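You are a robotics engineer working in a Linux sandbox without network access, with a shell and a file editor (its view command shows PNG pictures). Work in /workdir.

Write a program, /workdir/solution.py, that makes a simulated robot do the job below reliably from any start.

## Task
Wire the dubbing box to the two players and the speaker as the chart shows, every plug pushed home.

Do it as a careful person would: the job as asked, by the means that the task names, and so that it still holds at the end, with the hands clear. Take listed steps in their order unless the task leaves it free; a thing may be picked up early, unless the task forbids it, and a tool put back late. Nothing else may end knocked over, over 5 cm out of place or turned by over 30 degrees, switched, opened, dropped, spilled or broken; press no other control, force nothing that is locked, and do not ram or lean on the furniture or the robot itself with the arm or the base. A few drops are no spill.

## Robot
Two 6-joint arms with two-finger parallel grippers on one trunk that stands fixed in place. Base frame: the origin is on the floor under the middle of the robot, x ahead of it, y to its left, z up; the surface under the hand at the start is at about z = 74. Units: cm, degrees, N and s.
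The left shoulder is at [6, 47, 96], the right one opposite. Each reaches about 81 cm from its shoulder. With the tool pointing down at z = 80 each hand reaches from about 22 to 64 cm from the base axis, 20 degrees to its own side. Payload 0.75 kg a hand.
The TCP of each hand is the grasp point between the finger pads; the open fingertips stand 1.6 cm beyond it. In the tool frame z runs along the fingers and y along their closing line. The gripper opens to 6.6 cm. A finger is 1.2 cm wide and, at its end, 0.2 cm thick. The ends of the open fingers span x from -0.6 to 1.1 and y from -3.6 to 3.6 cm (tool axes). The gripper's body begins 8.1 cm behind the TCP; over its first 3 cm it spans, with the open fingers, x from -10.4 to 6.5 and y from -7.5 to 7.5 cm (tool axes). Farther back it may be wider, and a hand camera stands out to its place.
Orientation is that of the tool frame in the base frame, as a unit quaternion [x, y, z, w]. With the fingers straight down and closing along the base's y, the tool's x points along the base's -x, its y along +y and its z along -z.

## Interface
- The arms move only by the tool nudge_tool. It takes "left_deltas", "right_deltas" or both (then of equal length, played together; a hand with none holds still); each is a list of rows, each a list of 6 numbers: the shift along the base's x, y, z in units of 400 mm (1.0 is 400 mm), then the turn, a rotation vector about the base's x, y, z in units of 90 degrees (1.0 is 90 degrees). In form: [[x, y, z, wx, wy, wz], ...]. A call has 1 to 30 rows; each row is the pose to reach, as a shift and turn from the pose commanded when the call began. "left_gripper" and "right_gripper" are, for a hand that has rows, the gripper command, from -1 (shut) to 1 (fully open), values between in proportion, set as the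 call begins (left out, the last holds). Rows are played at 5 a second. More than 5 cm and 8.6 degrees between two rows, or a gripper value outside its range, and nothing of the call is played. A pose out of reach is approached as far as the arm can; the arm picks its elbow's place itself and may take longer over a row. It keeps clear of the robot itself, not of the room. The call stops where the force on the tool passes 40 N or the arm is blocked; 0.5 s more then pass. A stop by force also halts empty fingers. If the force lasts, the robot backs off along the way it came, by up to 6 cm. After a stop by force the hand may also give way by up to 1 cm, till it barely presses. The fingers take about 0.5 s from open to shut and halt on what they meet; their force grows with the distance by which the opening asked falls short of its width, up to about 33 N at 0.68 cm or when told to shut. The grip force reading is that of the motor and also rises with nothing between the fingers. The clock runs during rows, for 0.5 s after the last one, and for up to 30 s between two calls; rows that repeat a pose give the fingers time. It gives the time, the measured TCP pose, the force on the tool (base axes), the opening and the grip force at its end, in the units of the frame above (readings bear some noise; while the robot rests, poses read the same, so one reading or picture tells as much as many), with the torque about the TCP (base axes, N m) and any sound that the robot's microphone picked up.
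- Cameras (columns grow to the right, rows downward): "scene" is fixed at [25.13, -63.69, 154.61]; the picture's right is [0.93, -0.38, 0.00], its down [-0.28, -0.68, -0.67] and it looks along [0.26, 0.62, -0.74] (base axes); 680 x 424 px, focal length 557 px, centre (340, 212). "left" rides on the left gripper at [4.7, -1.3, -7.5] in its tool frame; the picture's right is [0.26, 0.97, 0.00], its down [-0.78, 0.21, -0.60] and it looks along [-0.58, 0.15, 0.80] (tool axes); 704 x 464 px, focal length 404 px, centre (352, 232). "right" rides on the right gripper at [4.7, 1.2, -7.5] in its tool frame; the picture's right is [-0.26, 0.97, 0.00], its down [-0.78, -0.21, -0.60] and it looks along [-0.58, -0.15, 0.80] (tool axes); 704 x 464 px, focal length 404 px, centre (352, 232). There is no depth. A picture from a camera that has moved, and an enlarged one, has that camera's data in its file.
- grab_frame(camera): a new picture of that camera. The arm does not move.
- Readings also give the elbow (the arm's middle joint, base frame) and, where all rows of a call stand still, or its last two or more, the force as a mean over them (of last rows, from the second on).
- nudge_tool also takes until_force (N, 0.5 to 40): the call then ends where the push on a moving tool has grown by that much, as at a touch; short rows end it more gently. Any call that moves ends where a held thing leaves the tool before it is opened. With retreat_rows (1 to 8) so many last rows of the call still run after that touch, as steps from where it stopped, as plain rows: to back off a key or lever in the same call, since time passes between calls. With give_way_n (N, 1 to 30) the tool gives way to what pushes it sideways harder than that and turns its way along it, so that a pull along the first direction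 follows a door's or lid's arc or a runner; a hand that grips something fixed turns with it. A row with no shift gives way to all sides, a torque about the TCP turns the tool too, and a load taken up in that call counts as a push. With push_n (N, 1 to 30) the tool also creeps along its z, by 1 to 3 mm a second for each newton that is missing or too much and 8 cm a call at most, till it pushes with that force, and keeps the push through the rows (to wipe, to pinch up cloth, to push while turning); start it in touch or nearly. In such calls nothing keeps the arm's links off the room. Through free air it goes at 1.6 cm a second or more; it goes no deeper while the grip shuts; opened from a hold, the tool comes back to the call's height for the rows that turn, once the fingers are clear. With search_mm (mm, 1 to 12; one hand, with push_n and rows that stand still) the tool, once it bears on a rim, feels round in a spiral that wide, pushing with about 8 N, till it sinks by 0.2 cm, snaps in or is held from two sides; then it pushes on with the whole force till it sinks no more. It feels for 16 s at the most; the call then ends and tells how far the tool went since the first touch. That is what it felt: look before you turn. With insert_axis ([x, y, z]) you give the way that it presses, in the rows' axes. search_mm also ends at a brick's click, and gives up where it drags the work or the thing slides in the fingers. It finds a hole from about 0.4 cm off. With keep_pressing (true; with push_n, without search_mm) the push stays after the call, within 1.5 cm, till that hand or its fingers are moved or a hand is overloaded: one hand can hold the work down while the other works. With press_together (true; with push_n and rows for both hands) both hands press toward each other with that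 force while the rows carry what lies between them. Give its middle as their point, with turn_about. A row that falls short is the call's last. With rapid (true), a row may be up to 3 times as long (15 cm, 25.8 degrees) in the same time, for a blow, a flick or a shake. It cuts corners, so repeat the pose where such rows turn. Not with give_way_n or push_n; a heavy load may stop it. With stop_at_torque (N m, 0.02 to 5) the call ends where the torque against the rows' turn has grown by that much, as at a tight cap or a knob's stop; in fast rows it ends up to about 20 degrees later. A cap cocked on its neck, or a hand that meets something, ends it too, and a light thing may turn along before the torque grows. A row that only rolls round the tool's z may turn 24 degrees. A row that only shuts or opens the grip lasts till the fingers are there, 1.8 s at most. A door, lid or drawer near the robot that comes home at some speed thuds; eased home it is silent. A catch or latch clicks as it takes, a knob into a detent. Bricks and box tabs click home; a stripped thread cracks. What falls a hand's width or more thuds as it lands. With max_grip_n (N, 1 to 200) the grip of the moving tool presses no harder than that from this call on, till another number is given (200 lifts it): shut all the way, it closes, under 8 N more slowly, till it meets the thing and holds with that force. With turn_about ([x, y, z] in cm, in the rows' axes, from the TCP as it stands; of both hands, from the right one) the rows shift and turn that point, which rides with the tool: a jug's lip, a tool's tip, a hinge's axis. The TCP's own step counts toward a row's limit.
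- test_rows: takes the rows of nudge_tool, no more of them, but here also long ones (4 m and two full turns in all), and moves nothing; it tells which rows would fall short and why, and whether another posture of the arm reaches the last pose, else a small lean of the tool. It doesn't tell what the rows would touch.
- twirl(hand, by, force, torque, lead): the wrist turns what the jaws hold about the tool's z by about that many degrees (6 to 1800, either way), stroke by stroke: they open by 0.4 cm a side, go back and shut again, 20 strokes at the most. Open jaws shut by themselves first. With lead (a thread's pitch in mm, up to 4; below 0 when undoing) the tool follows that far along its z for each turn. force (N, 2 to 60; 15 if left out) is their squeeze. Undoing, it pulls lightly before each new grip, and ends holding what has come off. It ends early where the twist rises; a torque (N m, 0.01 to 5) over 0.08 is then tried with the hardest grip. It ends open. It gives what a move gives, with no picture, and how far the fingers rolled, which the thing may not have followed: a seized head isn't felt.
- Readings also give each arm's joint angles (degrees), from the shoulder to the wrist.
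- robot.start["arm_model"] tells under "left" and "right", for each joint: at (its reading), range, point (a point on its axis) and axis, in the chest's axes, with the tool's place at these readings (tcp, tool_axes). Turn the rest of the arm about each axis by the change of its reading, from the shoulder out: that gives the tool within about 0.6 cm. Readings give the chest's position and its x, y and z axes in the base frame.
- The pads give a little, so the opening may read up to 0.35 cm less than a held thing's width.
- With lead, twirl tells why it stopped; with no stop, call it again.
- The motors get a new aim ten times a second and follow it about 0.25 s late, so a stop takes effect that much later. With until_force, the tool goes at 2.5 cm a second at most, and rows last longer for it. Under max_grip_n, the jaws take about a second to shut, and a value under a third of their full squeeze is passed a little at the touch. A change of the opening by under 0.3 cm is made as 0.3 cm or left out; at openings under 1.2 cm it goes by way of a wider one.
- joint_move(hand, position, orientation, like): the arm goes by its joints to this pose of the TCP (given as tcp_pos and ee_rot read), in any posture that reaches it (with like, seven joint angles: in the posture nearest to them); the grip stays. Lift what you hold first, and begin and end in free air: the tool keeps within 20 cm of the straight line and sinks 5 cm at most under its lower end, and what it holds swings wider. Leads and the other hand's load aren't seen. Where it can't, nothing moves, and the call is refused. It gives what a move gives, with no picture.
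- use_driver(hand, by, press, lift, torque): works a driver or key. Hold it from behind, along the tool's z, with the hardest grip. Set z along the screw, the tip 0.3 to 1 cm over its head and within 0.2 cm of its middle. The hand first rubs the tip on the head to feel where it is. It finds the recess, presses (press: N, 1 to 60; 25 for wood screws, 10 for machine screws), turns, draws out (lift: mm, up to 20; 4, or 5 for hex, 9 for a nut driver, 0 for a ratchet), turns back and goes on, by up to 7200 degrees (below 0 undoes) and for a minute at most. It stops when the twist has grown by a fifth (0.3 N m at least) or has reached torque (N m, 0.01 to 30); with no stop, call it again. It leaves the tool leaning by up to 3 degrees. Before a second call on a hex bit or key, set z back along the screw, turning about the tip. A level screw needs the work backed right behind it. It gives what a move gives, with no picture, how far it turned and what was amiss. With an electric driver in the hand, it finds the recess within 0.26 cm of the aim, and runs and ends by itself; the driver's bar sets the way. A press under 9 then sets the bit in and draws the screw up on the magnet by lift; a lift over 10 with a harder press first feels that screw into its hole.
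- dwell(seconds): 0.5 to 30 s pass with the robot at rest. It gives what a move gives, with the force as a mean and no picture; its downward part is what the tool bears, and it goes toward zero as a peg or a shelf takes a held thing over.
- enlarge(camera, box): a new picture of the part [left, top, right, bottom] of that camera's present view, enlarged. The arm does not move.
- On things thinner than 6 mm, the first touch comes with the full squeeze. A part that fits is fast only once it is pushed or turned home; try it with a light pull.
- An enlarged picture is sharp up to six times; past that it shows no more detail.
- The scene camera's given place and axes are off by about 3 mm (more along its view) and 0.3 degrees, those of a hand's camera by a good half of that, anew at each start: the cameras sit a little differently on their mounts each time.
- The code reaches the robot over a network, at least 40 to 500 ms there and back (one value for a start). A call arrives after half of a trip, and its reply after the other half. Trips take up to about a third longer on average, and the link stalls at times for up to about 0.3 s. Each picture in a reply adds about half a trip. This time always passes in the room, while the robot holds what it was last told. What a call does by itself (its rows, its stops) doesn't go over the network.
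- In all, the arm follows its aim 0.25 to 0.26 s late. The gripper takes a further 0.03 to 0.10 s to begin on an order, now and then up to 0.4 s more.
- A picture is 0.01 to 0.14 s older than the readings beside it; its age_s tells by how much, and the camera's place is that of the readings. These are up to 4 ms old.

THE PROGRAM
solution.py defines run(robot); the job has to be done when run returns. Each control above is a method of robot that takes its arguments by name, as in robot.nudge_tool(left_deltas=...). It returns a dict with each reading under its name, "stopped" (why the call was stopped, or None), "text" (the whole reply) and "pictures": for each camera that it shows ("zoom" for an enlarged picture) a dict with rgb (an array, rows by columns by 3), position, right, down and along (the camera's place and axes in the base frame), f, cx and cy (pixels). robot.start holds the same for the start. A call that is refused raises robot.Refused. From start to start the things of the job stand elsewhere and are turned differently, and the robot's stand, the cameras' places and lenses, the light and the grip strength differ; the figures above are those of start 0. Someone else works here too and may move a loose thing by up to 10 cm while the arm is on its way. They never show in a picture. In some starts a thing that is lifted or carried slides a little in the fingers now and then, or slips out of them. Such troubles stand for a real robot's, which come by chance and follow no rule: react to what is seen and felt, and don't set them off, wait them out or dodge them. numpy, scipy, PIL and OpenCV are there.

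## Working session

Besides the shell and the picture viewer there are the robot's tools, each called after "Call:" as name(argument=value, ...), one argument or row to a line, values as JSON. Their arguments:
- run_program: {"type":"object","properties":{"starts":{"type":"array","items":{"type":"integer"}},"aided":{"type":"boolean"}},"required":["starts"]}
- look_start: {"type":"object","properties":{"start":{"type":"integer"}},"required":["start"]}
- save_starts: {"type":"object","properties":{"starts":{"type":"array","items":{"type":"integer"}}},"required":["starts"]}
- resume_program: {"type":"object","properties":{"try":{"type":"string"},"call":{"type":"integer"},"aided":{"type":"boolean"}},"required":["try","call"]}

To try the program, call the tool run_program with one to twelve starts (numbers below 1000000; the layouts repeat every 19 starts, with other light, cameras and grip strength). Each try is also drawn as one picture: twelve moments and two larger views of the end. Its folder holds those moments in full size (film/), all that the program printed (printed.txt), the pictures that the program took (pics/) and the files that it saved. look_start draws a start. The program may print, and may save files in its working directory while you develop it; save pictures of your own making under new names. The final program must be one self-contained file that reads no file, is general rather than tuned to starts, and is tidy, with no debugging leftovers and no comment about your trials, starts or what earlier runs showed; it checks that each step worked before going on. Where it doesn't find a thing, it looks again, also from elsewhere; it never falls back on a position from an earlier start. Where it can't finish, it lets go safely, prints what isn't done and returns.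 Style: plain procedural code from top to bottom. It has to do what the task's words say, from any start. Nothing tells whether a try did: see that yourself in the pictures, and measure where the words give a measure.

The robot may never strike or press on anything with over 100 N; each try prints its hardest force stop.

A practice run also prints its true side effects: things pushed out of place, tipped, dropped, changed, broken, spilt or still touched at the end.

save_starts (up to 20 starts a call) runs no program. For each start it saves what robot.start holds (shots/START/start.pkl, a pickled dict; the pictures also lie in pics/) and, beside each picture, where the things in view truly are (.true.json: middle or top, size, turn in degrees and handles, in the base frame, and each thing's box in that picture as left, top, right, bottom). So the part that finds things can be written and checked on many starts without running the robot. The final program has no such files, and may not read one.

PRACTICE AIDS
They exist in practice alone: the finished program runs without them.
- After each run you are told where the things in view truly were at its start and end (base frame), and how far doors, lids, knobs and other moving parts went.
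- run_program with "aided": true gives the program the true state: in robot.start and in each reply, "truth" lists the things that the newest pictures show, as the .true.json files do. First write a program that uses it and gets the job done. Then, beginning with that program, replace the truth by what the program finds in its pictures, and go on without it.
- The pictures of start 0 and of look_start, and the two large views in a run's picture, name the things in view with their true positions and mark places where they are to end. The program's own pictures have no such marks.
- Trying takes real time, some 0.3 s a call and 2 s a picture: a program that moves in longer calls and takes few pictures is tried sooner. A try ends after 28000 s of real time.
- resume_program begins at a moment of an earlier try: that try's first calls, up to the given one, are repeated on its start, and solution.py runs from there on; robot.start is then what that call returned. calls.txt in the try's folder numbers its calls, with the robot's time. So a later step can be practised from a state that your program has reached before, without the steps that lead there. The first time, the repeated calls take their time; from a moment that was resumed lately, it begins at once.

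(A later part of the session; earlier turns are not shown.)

```bash
cd /workdir; cat src/p5_c_handling.py src/p5_b_searching.py
```

```text
# ---------------------------------------------------------------- taking and laying down

HIGHEST_LIFT = 56.0
SNAG = 7            # N; a rise of the pull that tells of a caught cord
LIGHT_GRIP = 6      # N; a lead that catches on something slips out of this grip before it can drag a unit along


def grip_place(cell, plug):
    """How far along its body a plug is best taken, with the least of other cords in the fingers' way."""
    view = plug["sights"][0][0]
    mask, places = lead_mask(cell, view), np.array([-0.4, -0.65, -0.1, -0.9])
    taken = np.array([clutter(view, mask, plug["middle"] + s * plug["axis"], plug["axis"], 0.85) for s in places])
    D("  clutter", taken)  #DBG
    return places[np.argmin(taken + 0.2 * np.abs(places - places[0]))]


def close_on(arm, p, axes):
    """Lower the open fingers to a pose and shut them. False if they don't get there."""
    above = p + 1.4 * unit(UP - axes[2, 1] * axes[:, 1])
    for _ in range(3):
        if not move(arm, (above, axes), opening=PICK_OPENING):
            return False
        aside = abs((tool_pose(arm)[0] - p) @ axes[:, 1])
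        if aside < 0.2:
            break
    if aside > 0.6 or not move(arm, (p, axes), step=0.4, load=np.zeros(6)):
        return False
    D("  down", (tool_pose(arm)[0] - p) @ axes, (tool_pose(arm)[0] - p)[2], arm["force"])  #DBG
    if arm["force"][2] > 20:
        ease_off(arm)
    return -1.0 < (tool_pose(arm)[0] - p)[2] < 0.65 and grip(arm, 0)


def pick_up(cell, arm, plug, lean, backwards, roll):
    """Take a lying plug by its body and lift it."""
    held = dict(ideal_hold(lean, backwards, grip_place(cell, plug)), colour=plug["colour"])
    p, axes = holding_pose(held, plug["middle"], plug["axis"], roll)
    if not travel(cell, arm, p + 1.3 * (UP - axes[:, 2]), axes, 3.0):
        return False
    view = look(arm)
    sight = (view, colour_signal(view, plug["colour"])[0])
    again = fit_lying(cell, plug["sights"] + [sight], plug["colour"], plug["middle"], plug["axis"])
    D("  pick refit", again["middle"] - plug["middle"], "h", again["middle"][2] - cell["table"], "pitch", again["axis"][2], again["match"], plug["match"])  #DBG
    if again["match"] < 0.62 * plug["match"]:
        return False
    p, axes = above_table(cell, *holding_pose(held, again["middle"] - 0.1 * UP, again["axis"], roll), -0.3 - 0.5 * abs(roll))
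    if not close_on(arm, p, axes) or not 0.95 < arm["opening"] < 1.4:
        D("  bad grip", arm["opening"])  #DBG
        let_go(arm)
        return False
    arm["held"] = dict(held, middle=held["middle"] - max((tool_pose(arm)[0] - p)[2], 0) * UP @ axes)
    return lift_clear(cell, arm, plug)


def lift_clear(cell, arm, plug):
    """Lift the plug just taken. If another cord comes up with it, put it back and have it towed out from there."""
    p, axes = tool_pose(arm)
    for lift in (2 * (UP - axes[:, 2]), 4 * UP):
        view = shift_tool(arm, lift, step=1.0) and measure_held(arm)
        if not view or tries(cell, plug["middle"]) > 2 or not caught_cord(cell, view, arm["held"]):
            return bool(view)
    D("  CAUGHT")  #DBG
    move(arm, (p + 0.3 * UP, axes), step=1.0, load=np.zeros(6))
    let_go(arm)
    if tries(cell, plug["middle"]) == 0:
        cell["tried"].append(plug["middle"])
    return False


def let_go(arm):
    """Open the fingers a little and draw them back."""
    arm["held"] = None
    for _ in range(3):
        if arm["opening"] < PICK_OPENING - 0.4:
            grip(arm, PICK_OPENING, max_grip_n=200)
    return shift_tool(arm, 1.2 * UP - 2.8 * tool_pose(arm)[1][:, 2], step=1.0)


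def carry(cell, arm, p, axes):
    """Lift the held plug till its lead hangs clear of the others. Come down to a pose so that the cord is laid out behind."""
    colour = arm["held"]["colour"]
    over = p - min(0.3 * CORD_LENGTH[colour], 15) * unit(axes @ arm["held"]["axis"] * [1, 1, 0])
    over[0] = max(over[0] - max(12 - clearance(cell, over), 0), min(p[0], PLATFORM_FRONT + 16))
    out = (over - arm["shoulder"]) * [1, 1, 0]
    over -= unit(out) * max(np.linalg.norm(out) - max(np.linalg.norm((p - arm["shoulder"])[:2]), 48), 0)
    tops = np.array([tool_pose(arm)[0], over])
    tops[0, 0] = max(tops[0, 0], middle_line(cell))
    cell["last seen"][colour][-1] = over
    for top in tops:
        top[2] = cell["table"] + min(CORD_LENGTH[colour] + 11, HIGHEST_LIFT) / (1 + cell["slips"] % 3)
        while slack(cell, colour, top) < 6 + 0.15 * CORD_LENGTH[colour] and top[2] > cell["table"] + CRUISE_HEIGHT:
            top[2] -= 1
    D("  carry", tops[0].round(), tops[1].round(), p.round())  #DBG
    arrived = go_round(cell, arm, p, axes, 0, tops, max_grip_n=LIGHT_GRIP)
    grip(arm, 0, max_grip_n=200)
    return arrived and arm["opening"] > 0.15


def lay_down(cell, arm, plan):
    """Lay the held plug on the table: at a handy place, or failing that, where it lay."""
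    plug = plan["plug"]
    back = holding_pose(arm["held"], plug["middle"], plug["axis"], plan["grasp"][2])
    for pose in (plan_laying(cell, arm, plan), back):
        if pose and arm["opening"] > 0.15 and carry(cell, arm, pose[0] + 3 * UP, pose[1]):
            move(arm, above_table(cell, *pose, 0.3), step=0.8, load=np.zeros(6))
            return True
    return False


def plan_tow(cell, plug, view, cord):
    """The arm, the tool pose and the pull with which to draw a plug into the open by its cord."""
    mask, best = lead_mask(cell, view), (np.inf,)
    for k in range(2, len(cord) - 1):
        axis = unit(cord[k - 1] - cord[k + 1])
        cost = 0.15 * k + 10 * clutter(view, mask, cord[k], axis, 0.6) + 3 * tries(cell, cord[k])
        for arm, lean, backwards in product(cell["arms"].values(), np.radians([0, 20, -20]), (False, True)):
            if cost < best[0]:
                held = ideal_hold(lean, backwards, 0.0)
                taking, roll = best_roll(cell, arm, held, cord[k] + 0.3 * UP, axis, (0, 6, -6), 80)
                taking += cost + abs(lean) + 0.5 * arm["parked"]
                if taking < best[0]:
                    best = (taking, k, arm, *holding_pose(held, cord[k] + 0.3 * UP, axis, roll))
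    D("  tow", len(cord), best[:2])  #DBG
    if best[0] == np.inf:
        return None
    _, k, arm, p, axes = best
    pull = plan_pull(cell, arm, p, axes, plug, k)
    return None if pull is None else (arm, p, axes, pull)


def towing_pose(arm, p, axes, shift):
    return forward(arm, raised(arm, inverse(arm, p, axes), p + shift))


def plan_pull(cell, arm, p, axes, plug, behind):
    """The best shift of a tool that holds a cord so far behind its plug. It never stretches the cord from its plugged end."""
    colour, hidden, points = plug["colour"], "hidden" in plug, hand_points(PICK_OPENING)
    spot, pulls = p + axes @ GRIP_POINT, []
    tail = min(slack(cell, colour, spot), CORD_LENGTH[colour]) if hidden else behind - SLEEVE_END
    for length, heading in product(range(9, 42, 4), np.radians(range(0, 360, 10))):
        pull = length * level(heading)
        towards, spare = spot + pull - plug["middle"], slack(cell, colour, spot + pull) - tail
        drawn = np.linalg.norm(towards) - tail
        after = plug["middle"] + max(drawn, 0) * unit(towards)
        cost = 0.3 * max(abs(after[0] - middle_line(cell)) - 4, 0) + 0.1 * max(12 - abs(after[1]), abs(after[1]) - 35, 0)
        cost += 0.5 * max(7 - drawn, 0) + max(3 - spare, 0) + 0.08 * length
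        if hidden:      # a hanging end slides back unless the cord is laid out well away from the edge
            cost += 0.3 * max(middle_line(cell) + 4 - (spot + pull)[0], 0) + 0.25 * min(spare, 30)
        if spare > 0 and clearance(cell, spot + pull) > 6:
            pulls.append((cost, pull))
    best = (np.inf, None)
    for cost, pull in sorted(pulls, key=lambda option: option[0]):
        if cost < best[0]:
            poses = [towing_pose(arm, p, axes, shift) for shift in (0.4 * pull + 2 * UP, pull)]
            cost += max(awkwardness(cell, arm, *pose, points) for pose in poses) + np.linalg.norm(poses[1][0] - p - pull)
            best = (cost, pull) if cost < best[0] else best
    D("  pull", best[0], spot, best[1])  #DBG
    return best[1]


def take_cord(arm, p, axes):
    """Pinch a cord with the fingertips. One that stands off the table is felt for higher up."""
    if not close_on(arm, p, axes):
        return False
    for _ in range(4):
        if arm["opening"] < 0.1:
            grip(arm, PICK_OPENING)
            shift_tool(arm, 0.6 * UP, step=0.3)
            grip(arm, 0)
            D("  regrip", tool_pose(arm)[0] - p, arm["opening"])  #DBG
    return 0.1 <= arm["opening"] < 0.55


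def tow(cell, plug):
    """Draw a plug that can't be taken as it lies into the open. The pull ends if the cord catches."""
    plan = next(filter(None, (plan_tow(cell, plug, view, cord) for view, cord in along_cord(cell, plug))), None)
    if not plan:
        return False
    arm, p, axes, pull = plan
    cell["tried"].append(p + axes @ GRIP_POINT)
    if not travel(cell, arm, p + 2.5 * UP, axes, PICK_OPENING):
        return False
    p, axes = above_table(cell, p - UP, axes, -0.3)
    taken = take_cord(arm, p, axes)
    D("  cord grip", tool_pose(arm)[0] - p, arm["opening"], arm["force"], taken)  #DBG
    if taken:
        shifts = 2 * UP + np.linspace(2 * unit(pull), pull + UP, int(np.linalg.norm(pull) / 9.5) + 2)
        first, *stages = (towing_pose(arm, p, axes, shift) for shift in shifts)
        move(arm, (p + 2 * UP, axes), first, step=1.2, max_grip_n=LIGHT_GRIP)
        cell["snags"] += not all(move(arm, stage, until_force=SNAG + 2 * min(cell["snags"], 3)) for stage in stages)
        D("  towed", arm["opening"], tool_pose(arm)[0] - p)  #DBG
        look(arm)  #DBG
        cell["last seen"][plug["colour"]].append(plug["middle"] + 0.5 * pull)
    return let_go(arm) and taken


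def haul_in(cell, colour, mirages=()):
    """Draw in a lead whose loose end is out of sight or out of reach. False if its cord can't be had anywhere."""
    return any(tow(cell, end) for end in hidden_ends(cell, colour, mirages))


# ---------------------------------------------------------------- searching the table

def look_down(cell, spot, heading=0.0):
    """A picture of the table round a spot, by whichever arm has the better view of it."""
    spot = np.array([max(spot[0] - 2, PLATFORM_FRONT + 1.5), spot[1], cell["table"]])
    spot[0] -= np.clip(3 - clearance(cell, spot), 0, 10)
    lean = np.radians(np.interp(spot[0] - PLATFORM_FRONT, [2, 12], [-36, -12]))
    options = [(vantage(cell, arm, spot, 28, heading, lean, FULL_OPENING), arm) for arm in cell["arms"].values()
               if arm["side"] * spot[1] > -16]
    (cost, p, axes), arm = min(options, key=lambda option: option[0][0] + 1.5 * option[1]["parked"])
    return look(arm) if cost < np.inf and travel(cell, arm, p, axes, FULL_OPENING) else None


def near_edge(cell, step):
    """Points along the near edge of the table, as far as it is not under the robot's platform."""
    near, left = table_corner(cell)
    return np.array([(max(near, PLATFORM_FRONT) + 2, y, cell["table"]) for y in np.arange(left - 2, -62, -step)])


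def sweep(cell, hints, heading=0.0):
    """Pictures that together show the whole table in front of the units, beginning with the hinted spots."""
    grid = np.vstack([near_edge(cell, 4) + [x, 0, 0] for x in range(0, 40, 3)])
    hints = np.array([np.r_[hint[:2], cell["table"]] for hint in hints])
    unseen = np.vstack([hints, grid[clearance(cell, grid) > 3]])
    margin = np.array([[1.5, 2.5, 0], [1.5, -2.5, 0], [-1.5, 2.5, 0], [-1.5, -2.5, 0], [0, 0, 0]])
    while len(unseen):
        far = np.linalg.norm(unseen[:, None] - hints, axis=2).min(1)
        spot = unseen[far.argmin()]
        if far.min() > 0:
            spot = unseen[np.linalg.norm(unseen - spot, axis=1) < 14].mean(0)
        view = look_down(cell, spot, heading)
        apart = np.linalg.norm(unseen - spot, axis=1)
        seen = apart < apart.min() + 4
        if view:
            seen |= in_sight(cell, view, unseen[:, None] + margin).all(1) & (unit(unseen - view["at"])[:, 2] < -0.65)
            yield view
        unseen = unseen[~seen]


def loose_plugs(cell, view, colour):
    """The plugs of a colour in a picture, without those that stand in sockets."""
    seated = np.array([seated_middle(cell, k) - view["at"] for k in cell["wiring"][colour] if k in cell["plugged"]])
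    return [plug for plug in find_lying(cell, view, colour)
            if all(np.linalg.norm(np.cross(ray, unit(plug["middle"] - view["at"]))) > 1.6 for ray in seated)]


def find_plugs(cell, colour, count, mirages, heading=0.0):
    """Look for a lead's loose plugs: where they were last seen and, if none is there, all over the table."""
    hints = cell["last seen"][colour][::-1] or [np.array([middle_line(cell), 0, cell["table"]])]
    plugs = []
    number = 0  #DBG
    for number, view in enumerate(sweep(cell, hints, heading), 1):
        for plug in loose_plugs(cell, view, colour):
            if sum(np.linalg.norm(plug["middle"] - other["middle"]) < 2 for other in mirages) < 1 + (plug["sureness"] > 0.9):
                same = [other for other in plugs if np.linalg.norm((plug["middle"] - other["middle"])[:2]) < 1.2]
                if not same:
                    plugs.append(plug)
                elif plug["sureness"] > same[0]["sureness"]:
                    same[0].update(plug)
        sure = sum(plug["sureness"] > 0.8 for plug in plugs)
        if sure >= count or (sure and number >= len(hints)) or (plugs and colour != "white" and number > len(hints)):
            break
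    plugs = sorted(plugs, key=lambda plug: -plug["sureness"])
    D(" found", colour, number, [(f["middle"].round(1), int(np.degrees(bearing(f["axis"]))), round(float(f["sureness"]), 2)) for f in plugs[:3]], TRUE(colour))  #DBG
    return plugs[:count]


def look_closely(cell, arm, plug, backwards):
    """The plug as seen from just above it, or None if it is not there."""
    heading = bearing(plug["axis"]) + np.pi * backwards
    cost, p, axes = vantage(cell, arm, plug["middle"], 15, heading, 0, 5.0)
    if cost == np.inf or not travel(cell, arm, p, axes, 5.0):
        return None
    found = loose_plugs(cell, look(arm), plug["colour"])
    D("  close", cost, [(f["middle"], int(np.degrees(bearing(f["axis"]))), round(float(f["sureness"]), 2)) for f in found[:3]], TRUE(plug["colour"]))  #DBG
    found = [(np.linalg.norm(other["middle"] - plug["middle"]), other) for other in found
             if other["sureness"] > (0.7 if plug["colour"] == "white" else 0.6)]
    gap, nearest = min(found, key=lambda pair: pair[0] - 10 * pair[1]["sureness"], default=(np.inf, None))
    return nearest if gap < 5 else None


def along_cord(cell, plug):
    """Follow a cord by eye from its plug. Yields each picture, with the cord's points as far as they are known by then."""
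    colour, cord = plug["colour"], plug["middle"] + np.outer([SLEEVE_END + 1, SLEEVE_END], plug["axis"])
    for _ in range(6):
        heading = bearing(cord[-1] - cord[-2])
        view = look_down(cell, cord[-1] + 5 * level(heading))
        more = trace_cord(cell, view, colour, cord[-1], heading) if view else []
        if len(more) < 4 or len(cord) > CORD_LENGTH[colour]:
            return
        cord = np.vstack([cord[:-1], more])[:CORD_LENGTH[colour] + 1]
        yield view, cord[1:]


def hidden_plug(colour, before, last):
    """A stand-in for a plug, at the place where its cord is last seen."""
    axis = unit(last - before)
    D("  cord end", last, axis)  #DBG
    return {"colour": colour, "middle": last - SLEEVE_END * axis, "axis": axis, "hidden": True}


def hidden_ends(cell, colour, mirages):
    """Places from which to haul a lead in: where it leaves the open table, where a plug seemed to be, where it lies far out."""
    edge = near_edge(cell, 0.2) + CORD_RADIUS * UP
    for spot in near_edge(cell, 7)[1::2]:
        view = look_down(cell, spot + [6, 0, 0])
        shares = sample(colour_share(cell, view, colour), project(view, edge)) * in_sight(cell, view, edge) if view else []
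        for crossing in edge[find_peaks(shares, height=0.6, distance=15)[0]]:
            cord = max((trace_cord(cell, view, colour, crossing, heading) for heading in (0, 0.9, -0.9)), key=len)
            if len(cord) > 2:
                yield hidden_plug(colour, cord[2], cord[0])
    for plug in mirages:
        yield dict(plug, hidden=True)
    for k in set(cell["wiring"][colour]) & set(cell["plugged"]):
        seated = {"colour": colour, "middle": seated_middle(cell, k), "axis": socket_axes(cell, k)[:, 0]}
        for _, cord in list(along_cord(cell, seated))[-1:]:
            far = np.argmax([np.linalg.norm(point - cord[0]) - 5 * tries(cell, point) for point in cord[1:]])
            yield hidden_plug(colour, cord[far], cord[far + 1])
```

```bash
cd /workdir; cat src/p1_arm.py
```

```text
"""Wires the dubbing box to the two players and the speaker.

The hand cameras first survey the sockets, which also shows each arm's joint and camera errors. Then, lead by
lead, each plug is found, picked up, measured in the fingers, lined up with its socket and pushed in till it snaps.
Plugs that lie badly are towed or laid down anew. At the end every socket is looked at once more.
"""
from itertools import product

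import cv2
import numpy as np
from scipy import ndimage
from scipy.optimize import least_squares
from scipy.signal import find_peaks
from scipy.spatial.transform import Rotation

HANDS = ("left", "right")
SIDE = {"left": 1, "right": -1}
UP = np.array([0.0, 0.0, 1.0])

# The arm: lengths in cm, joint limits in the angles that forward() takes.
UPPER_ARM, FOREARM, HAND_LENGTH = 30.58, 30.0, 19.97
JOINT_LOW = np.radians([-120, -80, 29, -125, 14, -168])
JOINT_HIGH = np.radians([120, 79, 155, 125, 117, 168])
FULL_OPENING = 6.6
STIFFNESS = 100 * np.degrees([1.5, 4.0, 4.6, 0.72, 1.7, 0.4])    # N cm for each radian


# ---------------------------------------------------------------- geometry

def unit(v):
    v = np.asarray(v, float)
    return v / np.linalg.norm(v, axis=-1, keepdims=True)


def turn_matrix(vector):
    return Rotation.from_rotvec(vector).as_matrix()


def turn_vector(matrix):
    return Rotation.from_matrix(matrix).as_rotvec()


def about(axis, angle):
    """Rotation matrices about the x (0), y (1) or z (2) axis."""
    angle = np.asarray(angle, float)
    i, j = (axis + 1) % 3, (axis + 2) % 3
    m = np.zeros(angle.shape + (3, 3))
    m[..., axis, axis] = 1
    m[..., i, i] = m[..., j, j] = np.cos(angle)
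    m[..., j, i] = np.sin(angle)
    m[..., i, j] = -np.sin(angle)
    return m


def wrap(angle):
    return (angle + np.pi) % (2 * np.pi) - np.pi


def level(heading):
    return np.stack([np.cos(heading), np.sin(heading), np.zeros_like(heading)], -1)


def bearing(direction):
    return np.arctan2(direction[1], direction[0])


def tool_frame(heading, lean, roll=0.0):
    """Tool axes over a level line: the fingers lean forward along it and are rolled about it."""
    return about(2, heading) @ about(0, roll) @ about(1, np.pi - lean)


def forward(arm, q):
    """TCP and tool axes for joint angles (any number of postures at once)."""
    upper = about(2, q[..., 0]) @ about(1, q[..., 1])
    fore = upper @ about(1, q[..., 2])
    tool = fore @ about(2, q[..., 3]) @ about(1, q[..., 4]) @ about(2, q[..., 5])
    reach = UPPER_ARM * upper[..., 2] + FOREARM * fore[..., 2] + HAND_LENGTH * tool[..., 2]
    return arm["shoulder"] + reach, tool


def inverse(arm, p, axes, near=None):
    """Joint angles for a tool pose; out of reach, those of the stretched arm."""
    wrist = p - HAND_LENGTH * axes[:, 2] - arm["shoulder"]
    out = np.hypot(wrist[0], wrist[1])
    span = np.clip(np.hypot(out, wrist[2]), 1.0, UPPER_ARM + FOREARM - 1e-6)
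    swing = np.arctan2(wrist[1], wrist[0])
    lift = np.arctan2(out, wrist[2]) - np.arccos((UPPER_ARM**2 + span**2 - FOREARM**2) / (2 * UPPER_ARM * span))
    bend = np.arccos((span**2 - UPPER_ARM**2 - FOREARM**2) / (2 * UPPER_ARM * FOREARM))
    m = (about(2, swing) @ about(1, lift + bend)).T @ axes
    q = np.array([swing, lift, bend, np.arctan2(m[1, 2], m[0, 2]),
                  np.arccos(np.clip(m[2, 2], -1, 1)), np.arctan2(m[2, 1], -m[2, 0])])
    if near is not None:
        flipped = np.r_[q[:3], wrap(q[3] + np.pi), -q[4], wrap(q[5] + np.pi)]
        if np.abs(flipped - near).sum() < np.abs(q - near).sum():
            return flipped
    return q


def jacobian(arm, q, point=(0, 0, 0)):
    """Shift (cm) and turn of a point of the tool for each radian of each joint."""
    p, axes = forward(arm, q + 1e-5 * np.vstack([np.zeros(6), np.eye(6)]))
    p = p + axes @ np.asarray(point, float)
    return np.hstack([p[1:] - p[0], turn_vector(axes[1:] @ axes[0].T)]).T / 1e-5


# ---------------------------------------------------------------- arms and cameras

def camera_axes(picture):
    axes = np.stack([picture["right"], picture["down"], picture["along"]], 1)
    return Rotation.from_matrix(axes).as_matrix()


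def new_arm(robot, hand):
    """All that is known about one arm. Its joint and camera errors are measured later."""
    model, picture = robot.start["arm_model"][hand], robot.start["pictures"][hand]
    chest = np.array(robot.start["chest position"])
    tool = Rotation.from_matrix(np.array(model["tool_axes"]).T).as_matrix()
    arm = {"robot": robot, "hand": hand, "side": SIDE[hand], "shoulder": chest + model["point"][1],
           "eye": tool.T @ (picture["position"] - chest - model["tcp"]),
           "eye_axes": tool.T @ camera_axes(picture), "error": np.zeros(12),
           "f": picture["f"], "size": np.array(picture["rgb"].shape[1::-1]),
           "load": np.zeros(6), "held": None, "parked": False, "heard": set()}
    take_readings(arm, robot.start)
    arm["aim"] = arm["read"]
    return arm


def take_readings(arm, reply):
    hand = arm["hand"]
    read = np.array(reply[hand + "_joint angles"])[[0, 1, 3, 4, 5, 6]]
    rough = np.radians(read * [-arm["side"], 1, 1, -arm["side"], 1, -arm["side"]])
    axes = Rotation.from_quat(reply[hand + "_ee_rot"]).as_matrix()
    arm["read"] = inverse(arm, np.array(reply[hand + "_tcp_pos"]), axes, rough)
    arm["force"] = np.array(reply.get(hand + "_mean force", reply[hand + "_force"]))
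    arm["torque"] = np.array(reply[hand + "_torque"])
    arm["opening"] = reply[hand + "_opening"]
    arm["stopped"], arm["clock"] = reply["stopped"], reply["clock"]
    arm["heard"] |= {sound for sound in ("snap", "pop") if sound in reply["text"]}
    arm["told"] = reply["text"]  #DBG


def joints(arm):
    return arm["read"] + arm["error"][:6]


def tool_pose(arm):
    return forward(arm, joints(arm))


def eye_pose(arm, read, error):
    """Where the hand's camera truly is at these joint readings."""
    p, axes = forward(arm, read + error[:6])
    return p + axes @ (arm["eye"] + error[6:9]), axes @ turn_matrix(error[9:]) @ arm["eye_axes"]


def place_view(view):
    arm = view["arm"]
    view["at"], view["axes"] = eye_pose(arm, view["read"], arm["error"])
    view["tool"] = forward(arm, view["read"] + arm["error"][:6])
    return view


def make_view(arm, picture):
    axes = camera_axes(picture) @ arm["eye_axes"].T
    read = inverse(arm, picture["position"] - axes @ arm["eye"], axes, arm["read"])
    return place_view({"arm": arm, "read": read, "rgb": picture["rgb"], "f": picture["f"], "opening": arm["opening"],
                       "centre": np.array([picture["cx"], picture["cy"]]) - 0.5})


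def look(arm):
    return make_view(arm, arm["robot"].grab_frame(camera=arm["hand"])["pictures"][arm["hand"]])


def look_enlarged(arm, spot, times):
    """An enlarged picture of what lies round a spot."""
    at, axes = eye_pose(arm, arm["read"], arm["error"])
    half = arm["size"] / (2 * times)
    pixel = project({"at": at, "axes": axes, "f": arm["f"], "centre": arm["size"] / 2}, spot)
    pixel = np.clip(pixel, half, arm["size"] - half)
    box = [int(round(edge)) for edge in np.r_[pixel - half, pixel + half]]
    return make_view(arm, arm["robot"].enlarge(camera=arm["hand"], box=box)["pictures"]["zoom"])


def project(view, points):
    local = (np.asarray(points) - view["at"]) @ view["axes"]
    return view["centre"] + view["f"] * local[..., :2] / np.maximum(local[..., 2:], 0.05)


def sample(image, pixels):
    """The image's values at fractional pixels; zero outside it."""
    flat = np.clip(pixels, -9, 9999).reshape(pixels.shape[0], -1, 2).astype(np.float32)
    return cv2.remap(image, flat, None, cv2.INTER_LINEAR).reshape(pixels.shape[:-1] + image.shape[2:])


# ---------------------------------------------------------------- moving

def play(arm, q):
    """By how much friction holds each joint back; it grows with the arm's reach."""
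    out = np.linalg.norm((forward(arm, q)[0] - arm["shoulder"])[:2])
    return np.radians([0.26, 0.35 + 0.0092 * out, 0.15 + 0.004 * out, 0.08, 0.06, 0.2])


def gone_limp(arm, lag):
    """Whether the motors pull far less than they would at this lag: an overloaded arm may drop its aim without notice."""
    torques = -np.r_[arm["force"], 100 * arm["torque"]] @ jacobian(arm, arm["read"])
    strain = STIFFNESS @ lag**2
    return strain > 25 and torques @ lag < 0.35 * strain


def drive(arm, aims, opening=None, touching=False, **options):
    """Send the motors' aim through these joint angles, and keep track of how far the joints trail it."""
    hand, before = arm["hand"], arm["read"]
    p, axes = forward(arm, np.vstack([arm["aim"], aims]))
    rows = np.hstack([(p[1:] - p[0]) / 40, turn_vector(axes[1:] @ axes[0].T) / (np.pi / 2)])
    options[hand + "_deltas"] = rows.round(7).tolist()
    if opening is not None:
        options[hand + "_gripper"] = float(np.clip(2 * opening / FULL_OPENING - 1, -1, 1))
    try:
        take_readings(arm, arm["robot"].nudge_tool(**options))
    except arm["robot"].Refused:
        D("   !! REFUSED", traceback.format_exc()[-80:])  #DBG
        arm["stopped"] = "refused"
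    moved, lag = arm["read"] - before, aims[-1] - arm["read"]
    notes = [l for l in arm["told"].split("\n") if not l.startswith(("left", "right", "chest", "clock", "stops so"))]  #DBG
    if notes: D("   !!", hand, notes, tool_pose(arm)[0])  #DBG
    if arm["load"].any() and gone_limp(arm, lag):
        D("   !! limp", np.degrees(lag), arm["force"], arm["stopped"])  #DBG
        arm["stopped"] = "limp"
    if arm["stopped"]:
        lag = arm["load"] = np.zeros(6)
    elif not touching:
        sliding, slack = np.clip(moved / np.radians(0.15), -1, 1) ** 3, play(arm, arm["read"])
        expected = sliding * slack + (1 - np.abs(sliding)) * np.clip(lag, -slack, slack)
        trust = 0.6 - 0.25 * np.abs(sliding) + np.abs(moved).max() / np.radians(40)
        lag += np.minimum(trust, 1) * (expected - lag)
    arm["aim"] = arm["read"] + lag
    return not arm["stopped"]


def grip(arm, opening, **options):
    return drive(arm, [arm["aim"]] * 2, opening, touching=True, **options)


def in_rows(arm, first, last):
    """The aims that lead from one to another in steps no longer than a row may be."""
    p, axes = forward(arm, np.array([first, last]))
    length = max(np.linalg.norm(p[1] - p[0]) / 4.7, np.linalg.norm(turn_vector(axes[1] @ axes[0].T)) / 0.14)
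    return list(np.linspace(first, last, int(length) + 2)[1:])


def follow(arm, postures, load=None, **options):
    """Move through true postures, the first being the present one, leading each joint by its friction.

    load is the further lead that makes the tool press on something; it changes evenly along the way."""
    lead = np.clip((arm["aim"] - arm["load"] - arm["read"]) / play(arm, postures[0]), -1, 1)
    loads = np.linspace(arm["load"], np.zeros(6) if load is None else load, len(postures))
    aims = [arm["aim"]]
    for before, q, pressing in zip(postures, postures[1:], loads[1:]):
        lead = np.clip(lead + (q - before) / np.radians(0.025), -1, 1)
        if len(aims) == 1:
            aims += in_rows(arm, aims[0], arm["read"] + lead * play(arm, before) + loads[0])
        aims += in_rows(arm, aims[-1], q - arm["error"][:6] + lead * play(arm, q) + pressing)
    aims, arm["load"] = aims[1:] + aims[-1:], loads[-1]
    return all(drive(arm, aims[first:first + 30], touching=load is not None or first + 30 < len(aims), **options)
               for first in range(0, len(aims), 30))


def move(arm, *poses, step=2.0, **options):
    """Move the tool along straight lines through the poses."""
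    postures = [joints(arm)]
    p, axes = tool_pose(arm)
    for goal, goal_axes in poses:
        shift, turn = goal - p, turn_vector(goal_axes @ axes.T)
        count = int(max(np.linalg.norm(shift) / step, np.linalg.norm(turn) / np.radians(6))) + 1
        for part in np.arange(1, count + 1) / count:
            postures.append(inverse(arm, p + part * shift, turn_matrix(part * turn) @ axes, postures[-1]))
        p, axes = goal, goal_axes
    return follow(arm, postures, **options)


def shift_tool(arm, shift, **options):
    p, axes = tool_pose(arm)
    return move(arm, (p + shift, axes), **options)


def lead_for(arm, point, force):
    """How far the motors' aim must lead the joints for a point of the tool to press with this force."""
    return force @ jacobian(arm, joints(arm), point)[:3] / STIFFNESS


def ease_off(arm):
    """Take the push off. After a hard push a small step comes first, which shows whether the arm still holds its aim."""
    if np.linalg.norm(arm["force"]) > 30:
        drive(arm, [0.92 * arm["aim"] + 0.08 * arm["read"]], touching=True)
    arm["load"] = np.zeros(6)
    drive(arm, in_rows(arm, arm["aim"], arm["read"]) + [arm["read"]], touching=True)
```

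```bash
cd /workdir; cat src/p5_a_planning.py src/p3_room.py; cat src/dbg.py
```

```text
# ---------------------------------------------------------------- planning grasps

PLUGGING_LEANS = np.radians([25, 31, 37, 20])       # between the fingers and the normal to a plug that can be pushed in
OTHER_LEANS = np.radians([12, 0, -12, -25])
PICK_OPENING = 2.3
CORD_LENGTH = {"red": 27, "yellow": 28, "white": 44, "blue": 46, "orange": 65, "green": 74}


def lean_of(held):
    return np.arctan2(held["axis"][2], -held["axis"][0])


def ideal_hold(lean, backwards=False, along=-0.3):
    """A plug's pose in the tool frame when it is taken with this lean, so far along its body."""
    axis = np.array([-np.cos(lean), 0, np.sin(lean)]) * (-1 if backwards else 1)
    return {"middle": GRIP_POINT - along * axis, "axis": axis}


def holding_pose(held, middle, axis, roll):
    """The tool pose that gives a held plug this middle and axis, with the hand rolled about the plug."""
    in_tool = unit([0, 1, 0] - held["axis"][1] * held["axis"]) * -np.sign(held["axis"][0])
    in_room = turn_matrix(roll * axis) @ unit(np.cross(UP, axis))
    axes = np.stack([axis, in_room, np.cross(axis, in_room)], 1) @ [held["axis"], in_tool, np.cross(held["axis"], in_tool)]
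    return middle - axes @ held["middle"], axes


def above_table(cell, p, axes, gap):
    """The tool pose, raised if need be till the open fingertips are that far above the table."""
    lowest = (p + hand_points(PICK_OPENING)[:8] @ axes.T)[:, 2].min()
    return p + max(cell["table"] + gap - lowest, 0) * UP, axes


def best_roll(cell, arm, held, middle, axis, rolls, price):
    """The cost and the roll of the best way to hold a plug at a pose; price is the cost of a radian's roll, squared."""
    points, best = hand_points(PICK_OPENING), (np.inf, 0.0)
    for roll in sorted(np.radians(rolls), key=abs):
        if price * roll**2 < best[0]:
            p, axes = holding_pose(held, middle, axis, roll)
            cost = price * roll**2 + 0.5 * awkwardness(cell, arm, p - 2 * axis + 2 * UP, axes)
            if cost < best[0]:
                best = min(best, (cost + awkwardness(cell, arm, p, axes, points), roll))
    return best


def picking(cell, arm, held, plug, steepest=14):
    return best_roll(cell, arm, held, plug["middle"], plug["axis"], range(-steepest, steepest + 1, 7), 40)


def plugging(cell, arm, held, k, short=0.0):
    """Cost and roll for a plug that is so far short of home. One that is held near its front only goes part of the way."""
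    into, short = socket_axes(cell, k)[:, 0], short + max((GRIP_POINT - held["middle"]) @ held["axis"] + 0.35, 0)
    return best_roll(cell, arm, held, seated_middle(cell, k) - short * into, into, range(-45, 46, 5), 3)


def tries(cell, spot):
    """How often something has been tried at a spot."""
    return sum(np.linalg.norm((spot - other)[:2]) < 2 for other in cell["tried"])


def plan_move(cell, plugs, sockets, takers=HANDS):
    """Choose the plug to take next, the arm and grasp for it, and its socket.

    Where the arm that can reach a socket can't take the plug as it lies, the plug is first laid down elsewhere."""
    arms = cell["arms"].values()
    goals = [{"cost": plugging(cell, arm, ideal_hold(lean), k)[0] + 3 * abs(lean - PLUGGING_LEANS[0]),
              "plugger": arm, "lean": lean, "socket": k} for arm, lean, k in product(arms, PLUGGING_LEANS, sockets)]
    goals = [goal for goal in goals if goal["cost"] < min(g["cost"] for g in goals if g["socket"] == goal["socket"]) + 3]
    plans = []
    for plug in plugs if goals else []:
        def far(goal):
            return 0.02 * np.linalg.norm(plug["middle"] - cell["sockets"][goal["socket"]])

        options = []
        for goal in goals:
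            cost, roll = picking(cell, goal["plugger"], ideal_hold(goal["lean"]), plug)
            cost += 0.5 * goal["plugger"]["parked"] if goal["plugger"]["hand"] in takers else np.inf
            options.append(dict(goal, cost=goal["cost"] + far(goal) + cost, arm=goal["plugger"], direct=True,
                                grasp=(goal["lean"], False, roll)))
        if min(option["cost"] for option in options) == np.inf:
            goal = min(goals, key=lambda goal: goal["cost"] + 4 * far(goal))
            for hand, lean, backwards in product(takers, np.r_[PLUGGING_LEANS, OTHER_LEANS], (False, True)):
                arm = cell["arms"][hand]
                cost, roll = picking(cell, arm, ideal_hold(lean, backwards), plug, 28)
                options.append(dict(goal, cost=cost + abs(lean - 0.4) + 2 * backwards + 3 + 9 * (arm is goal["plugger"]),
                                    arm=arm, direct=False, grasp=(lean, backwards, roll)))
        plan = dict(min(options, key=lambda option: option["cost"]), plug=plug)
        plan["cost"] += 10 * (1 - plug["sureness"]) + 8 * tries(cell, plug["middle"])
        plans.append(plan)
    return min(plans, key=lambda plan: plan["cost"], default=None)


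def slack(cell, colour, spot):
    """How much of a lead's cord is left over when it runs straight from its plugged end to a spot."""
    ends = [seated_middle(cell, k) + SLEEVE_END * socket_axes(cell, k)[:, 0]
            for k in cell["wiring"][colour] if k in cell["plugged"]]
    return min([CORD_LENGTH[colour] - np.linalg.norm(spot - end) for end in ends], default=np.inf)


def plan_laying(cell, arm, plan):
    """The tool pose that lays the held plug down at a free place, for the plugging arm to take it from there."""
    colour, origin = plan["plug"]["colour"], plan["plug"]["middle"]
    others = [spot for spots in cell["last seen"].values() for spot in spots]
    options = []
    for x, y, heading in product(middle_line(cell) + np.arange(-9, 10, 3), range(-30, 31, 4), np.radians(range(-90, 91, 30))):
        spot = np.array([x, y, cell["table"] + BODY_RADIUS])
        trailing = unit(spot - origin + 6 * plan["plug"]["axis"])
        cost = 0.02 * np.linalg.norm(spot - origin) + 0.05 * np.linalg.norm(spot - cell["sockets"][plan["socket"]])
        cost += 0.25 * max(18 - clearance(cell, spot), 0) + 0.8 * (1 - trailing @ level(heading))
        cost += 0.7 * max(8 - slack(cell, colour, spot + SLEEVE_END * level(heading)), 0)
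        options.append((cost + sum(0.6 * max(8 - np.linalg.norm(spot - other), 0) for other in others), spot, heading))
    best = (np.inf, None)
    for cost, spot, heading in sorted(options, key=lambda option: option[0]):
        if cost > best[0] - 0.3:
            break
        laying, roll = best_roll(cell, arm, arm["held"], spot, level(heading), range(-36, 37, 12), 3)
        cost += laying
        for swing, weight in ((0, 0.6), (0.6, 0.25), (-0.6, 0.25)):
            if cost < best[0]:
                taking = picking(cell, plan["plugger"], ideal_hold(plan["lean"]), {"middle": spot, "axis": level(heading + swing)})
                cost += weight * (min(taking[0], 6) if swing else taking[0])
        if cost < best[0]:
            best = (cost, holding_pose(arm["held"], spot, level(heading), roll))
            chosen = (*spot[:2], np.degrees(heading), np.degrees(roll))  #DBG
    if best[1] is not None: D("  lay at", np.array(chosen), "cost", best[0])  #DBG
    return best[1]


# ---------------------------------------------------------------- finding room to move

# The hand's outline: parts made of rectangular sections (z, least x, most x, half width) in the tool frame.
FINGERS = np.array([[1.6, -0.3, 0.8, 0.25], [0, -0.9, 1.4, 1.1], [-3, -2.1, 2.5, 2.4], [-5.3, -2.8, 3.1, 2.9]])
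HAND_PARTS = [[[-7.3, -2.5, 3.2, 7.6], [-9.8, -2.5, 3.2, 7.6]],
              [[-6.6, 4.0, 5.6, 2.6], [-9.0, 4.0, 6.5, 2.6]],
              [[-9.2, -10.4, -10.0, 2.3], [-10.7, -11.1, -6.4, 2.3], [-11.6, -11.5, 2.5, 2.5], [-13.4, -8.0, 3.0, 3.0]],
              [[-15.0, -3.8, 3.8, 3.8], [-23.0, -3.8, 3.8, 3.8]]]
PLATFORM_FRONT, PLATFORM_TOP = 17.3, 83.6           # the slab on which the arms stand
GRIP_POINT = np.array([0.25, 0.0, 1.1])             # where a plug's axis passes between the fingertips
CRUISE_HEIGHT = 8.0


def hand_points(opening):
    points = []
    for part in [FINGERS + [0, 0, 0, opening / 2]] + HAND_PARTS:
        for first, last in zip(part, part[1:]):
            for z, low, high, half in np.linspace(first, last, 4):
                for y in np.linspace(-half, half, int(half) + 2):
                    points += [(low, y, z), (high, y, z)]
                points += [((low + high) / 2, half, z), ((low + high) / 2, -half, z)]
    return np.array(points)


def outside(*gaps):
    """Distance from a block, given the distances from its faces; negative inside it."""
    gaps = np.array(np.broadcast_arrays(*gaps))
    return np.linalg.norm(np.maximum(gaps, 0), axis=0) + np.minimum(gaps.max(0), 0)


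def room_from_robot(arm, points):
    out = np.linalg.norm(points[..., :2] - arm["shoulder"][:2], axis=-1)
    above = points[..., 2] - PLATFORM_TOP
    return np.min([outside(points[..., 0] - PLATFORM_FRONT, above), outside(out - 11, above - 4),
                   outside(out - 8.5, above - 35)], 0)


def room_from_units(cell, points):
    """Distance of points from the units and from the plugs that sit in them."""
    gaps = []
    for owner, (x, y, heading) in enumerate(cell["units"]):
        into, along, up = np.moveaxis((points - [x, y, cell["table"]]) @ about(2, heading), -1, 0)
        beside = np.maximum(along - UNIT_LEFT[owner], UNIT_RIGHT[owner] - along)
        gaps.append(outside(-into, beside, up - UNIT_HEIGHT[owner]))
        for k in cell["plugged"]:
            if SOCKET_UNIT[k] == owner:
                gaps.append(outside(-into - 3.5, np.hypot(along - SOCKET_PLACE[k], up - SOCKET_HEIGHT) - 0.55))
    return np.min(gaps, 0)


def room(cell, arm, postures, points):
    """The least distance of these points of the tool from anything solid, for each posture."""
    true, read = (p[..., None, :] + points @ np.swapaxes(axes, -1, -2)
                  for p, axes in (forward(arm, postures), forward(arm, postures - arm["error"][:6])))
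    return np.min([room_from_units(cell, true), room_from_robot(arm, true), room_from_robot(arm, read)], (0, -1))


def awkwardness(cell, arm, p, axes, points=None, margin=0.4):
    """What speaks against a tool pose: a stretched arm, a straight wrist, little room. Infinite if it can't be had."""
    q = inverse(arm, p, axes)
    if np.any(q < JOINT_LOW) or np.any(q > JOINT_HIGH):
        return np.inf
    cost = np.sum(np.maximum(1 - np.minimum(q - JOINT_LOW, JOINT_HIGH - q) / np.radians([15, 5, 18, 15, 16, 15]), 0) ** 2)
    if points is None:
        return 2 * cost
    spare = room(cell, arm, q, points) - margin
    return 2 * cost + 2 * max(1 - spare / 0.8, 0) ** 2 if spare > 0 else np.inf


def place_tcp(arm, postures, places):
    """Change the postures' three big joints so that the TCP comes to these places."""
    q = np.array(postures, float)
    for _ in range(8):
        p = forward(arm, q[:, None] + 1e-4 * np.eye(4, 6, -1))[0]
        slopes = (p[:, 1:] - p[:, :1]) / 1e-4
        step = np.linalg.solve(slopes @ slopes.transpose(0, 2, 1) + 4 * np.eye(3), slopes @ (places - p[:, 0])[..., None])
        q[:, :3] += np.clip(step[..., 0], -0.3, 0.3)
        q[:, 2] = np.maximum(q[:, 2], JOINT_LOW[2] - 0.1)
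    return q


def raised(arm, q, place):
    """The posture with the TCP at another place. The tool keeps its axes if the arm reaches so, else the wrist yields."""
    upright = np.clip(q + wrap(inverse(arm, place, forward(arm, q)[1]) - q), JOINT_LOW + 0.1, JOINT_HIGH - 0.1)
    if upright[2] > JOINT_LOW[2] + 0.2:
        return place_tcp(arm, [upright], place)[0]
    swing, _, _, twist, most, spin = upright
    postures = place_tcp(arm, [[swing, 0, np.pi / 2 - bend / 3, twist, bend, spin] for bend in np.linspace(most, 0.5, 6)], place)
    return next((posture for posture in postures if posture[2] > JOINT_LOW[2] + 0.15), postures[-1])


def route(arm, stops, step):
    """Postures from stop to stop: the TCP goes straight and the wrist's joints turn evenly."""
    path = [stops[0]]
    for first, last in zip(stops, stops[1:]):
        ends = forward(arm, np.array([first, last]))[0]
        count = int(np.ceil(max(np.linalg.norm(ends[1] - ends[0]) / step, np.abs(last - first).max() / 0.125) - 0.02))
        if count:
            path += list(place_tcp(arm, np.linspace(first, last, count + 1), np.linspace(*ends, count + 1))[1:])
    return np.array(path + [stops[-1]] * (len(path) == 1))


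def travel(cell, arm, p, axes, opening):
    """Bring the tool to a pose by a way that keeps clear of everything, with the other arm out of the way."""
    for other in cell["arms"].values():
        if other is not arm and not other["parked"] and not park(cell, other):
            return False
    arm["parked"] = False
    return go_round(cell, arm, p, axes, opening)


def go_round(cell, arm, p, axes, opening, tops=None, **options):
    """Go up, across and down to a pose; tops are the least high places at which the way across begins and ends."""
    ends = np.array([joints(arm), inverse(arm, p, axes)])
    places = forward(arm, ends)[0]
    points = hand_points(max(arm["opening"], opening or 0))
    if arm["held"]:
        points = np.vstack([points, arm["held"]["middle"] + PIN_TIP * arm["held"]["axis"]])
    at_ends = np.minimum(room(cell, arm, ends, points), 2.0) - 0.2
    cruise = cell["table"] + CRUISE_HEIGHT * (np.linalg.norm((places[1] - places[0])[:2]) > 7)
    ways = []
    for lift, back in sorted(product((0, 4, 8, 13, 20), (0, 3, 7, 12)), key=lambda way: 1.3 * way[0] + way[1]):
        via = np.array(places if tops is None else tops)
        via[:, 2] = np.maximum(via[:, 2], cruise + lift)
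        via[:, 0] += np.clip(middle_line(cell) - via[:, 0], -back, back)
        stops = [ends[0], raised(arm, ends[0], via[0]), raised(arm, ends[1], via[1]), ends[1]]
        path = route(arm, stops, 2.5 if arm["held"] else 3.8)
        gone = np.linalg.norm(forward(arm, path)[0][:, None] - places, axis=-1)
        wanted = np.minimum((at_ends + 0.15 * gone).min(1), 2.0)
        ways.append((np.min(room(cell, arm, path, points) - wanted), path))
        if ways[-1][0] > 0:
            break
    spare, path = max(ways, key=lambda way: way[0])
    if len(ways) > 1: D("   way", len(ways), lift, back, spare)  #DBG
    if spare < -1.5 or not follow(arm, path, opening=opening, **options):
        return False
    if np.linalg.norm(tool_pose(arm)[0] - p) > 2:
        D("   off", tool_pose(arm)[0] - p)  #DBG
        move(arm, (p, axes))
    return np.linalg.norm(tool_pose(arm)[0] - p) < 2.5


def park(cell, arm):
    arm["parked"] = go_round(cell, arm, *parking_pose(arm), None)
    return arm["parked"]


def parking_pose(arm):
    return arm["shoulder"] + [22, -7 * arm["side"], 6], tool_frame(0, 0)


def middle_line(cell):
    """The x half way between the robot's platform and the units."""
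    return (PLATFORM_FRONT + cell["units"][2, 0]) / 2


def vantage(cell, arm, spot, distance, heading, lean, opening):
    """The tool pose, as near as may be to the one described, from which the spot shows between the fingers."""
    points, sight = hand_points(opening), unit([0.6, 0, 2.0] - arm["eye"])
    changes = np.array(list(product((0, 25, -25, 50, -50, 90, -90, 135, -135, 180), (0, 12, -12, 24, -24, 36, 48),
                                    (0, 15, -15, 30, -30), (0, 3, 7))))
    costs = np.abs(changes) @ [1 / 40, 1 / 20, 1 / 15, 1 / 5]
    for k in np.argsort(costs, kind="stable"):
        axes = tool_frame(*np.radians(changes[k, :3]) + [heading, lean, 0])
        eye = spot - (distance + changes[k, 3]) * axes @ sight
        p = eye - axes @ arm["eye"]
        if (axes @ sight)[2] < -0.6 and awkwardness(cell, arm, p, axes, points, 1.0) < 3:
            line = np.linspace(spot, eye, 12)[2:]
            if min(room_from_robot(arm, line).min(), room_from_units(cell, line).min()) > 0.3:
                return costs[k], p, axes
    return np.inf, None, None

import pickle, time, traceback
np.set_printoptions(precision=2, suppress=True, linewidth=220)
_S = {"n": 0, "log": [], "f": None, "truth": None, "clock": 0}
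def D(*a):
    a = [round(float(x), 2) if isinstance(x, (float, np.floating)) else x for x in a]
    import re
    t = " ".join(str(x) for x in a).replace("array(", "").replace("]),", "]")
    t = t[:5] + re.sub(r"\s+", " ", t[5:]).replace("[ ", "[").replace(" ]", "]").replace(" ,", ",")
    print("[%d %.0fs]" % (_S["n"], _S["clock"]), t, file=_S["f"], flush=True)
class _Proxy:
    def __init__(s, robot): s._r = robot; s.start = robot.start; s.Refused = robot.Refused
    def __getattr__(s, name):
        def call(**kw):
            r = getattr(s._r, name)(**kw)
            _S["n"] += 1; _S["truth"] = r.get("truth"); _S["clock"] = r.get("clock", _S["clock"])
            e = {k: v for k, v in r.items() if k != "pictures"}
            e["pictures"] = {c: dict(p, rgb=cv2.imencode(".jpg", np.ascontiguousarray(p["rgb"][:, :, ::-1]), [1, 96, cv2.IMWRITE_JPEG_SAMPLING_FACTOR, cv2.IMWRITE_JPEG_SAMPLING_FACTOR_444])[1]) for c, p in r["pictures"].items()}
            _S["log"].append((_S["n"], name, kw, e))
            return r
        return call
def KEEP(name, value): _S["log"].append((_S["n"], "keep", name, pickle.loads(pickle.dumps(value))))
def logged(fn):
    def wrapped(robot):
        _S["f"] = open("dbg.txt", "w"); _S["truth"] = robot.start.get("truth")
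        try: fn(_Proxy(robot))
        except Exception:
            D(traceback.format_exc()); raise
        finally: pickle.dump((robot.start, _S["log"]), open("log.pkl", "wb"))
    return wrapped
def SAVE(cell, name=None):
    robots = [a.pop("robot") for a in cell["arms"].values()]
    for v in cell["views"]: v.pop("rgb", None)
    pickle.dump(cell, open("cell_%s.pkl" % (name or _S["n"]), "wb"))
    for a, r in zip(cell["arms"].values(), robots): a["robot"] = r
def LOAD(robot, path):
    cell = pickle.load(open("/workdir/runs/" + path, "rb")); r = robot.dwell(seconds=0.5)
    for a in cell["arms"].values(): a["robot"] = robot; a["heard"] = set(); take_readings(a, r); a.setdefault("aim", a["read"])
    return cell
def TRUE(colour): return [t["centre"] for t in (_S["truth"] or []) if t["name"] == colour + " plug"] or ""
def START(): 
    import os; return int(os.getcwd().split("start")[-1].split("_")[0])

def _guard(fn):
    def g(cell, *a):
        try: return fn(cell, *a)
        except Exception:
            print(traceback.format_exc(), file=_S["f"], flush=True)
            for arm in cell["arms"].values():
                if arm["held"]: let_go(arm)
    return g
wire_lead = _guard(wire_lead)
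press_home = _guard(press_home)
```

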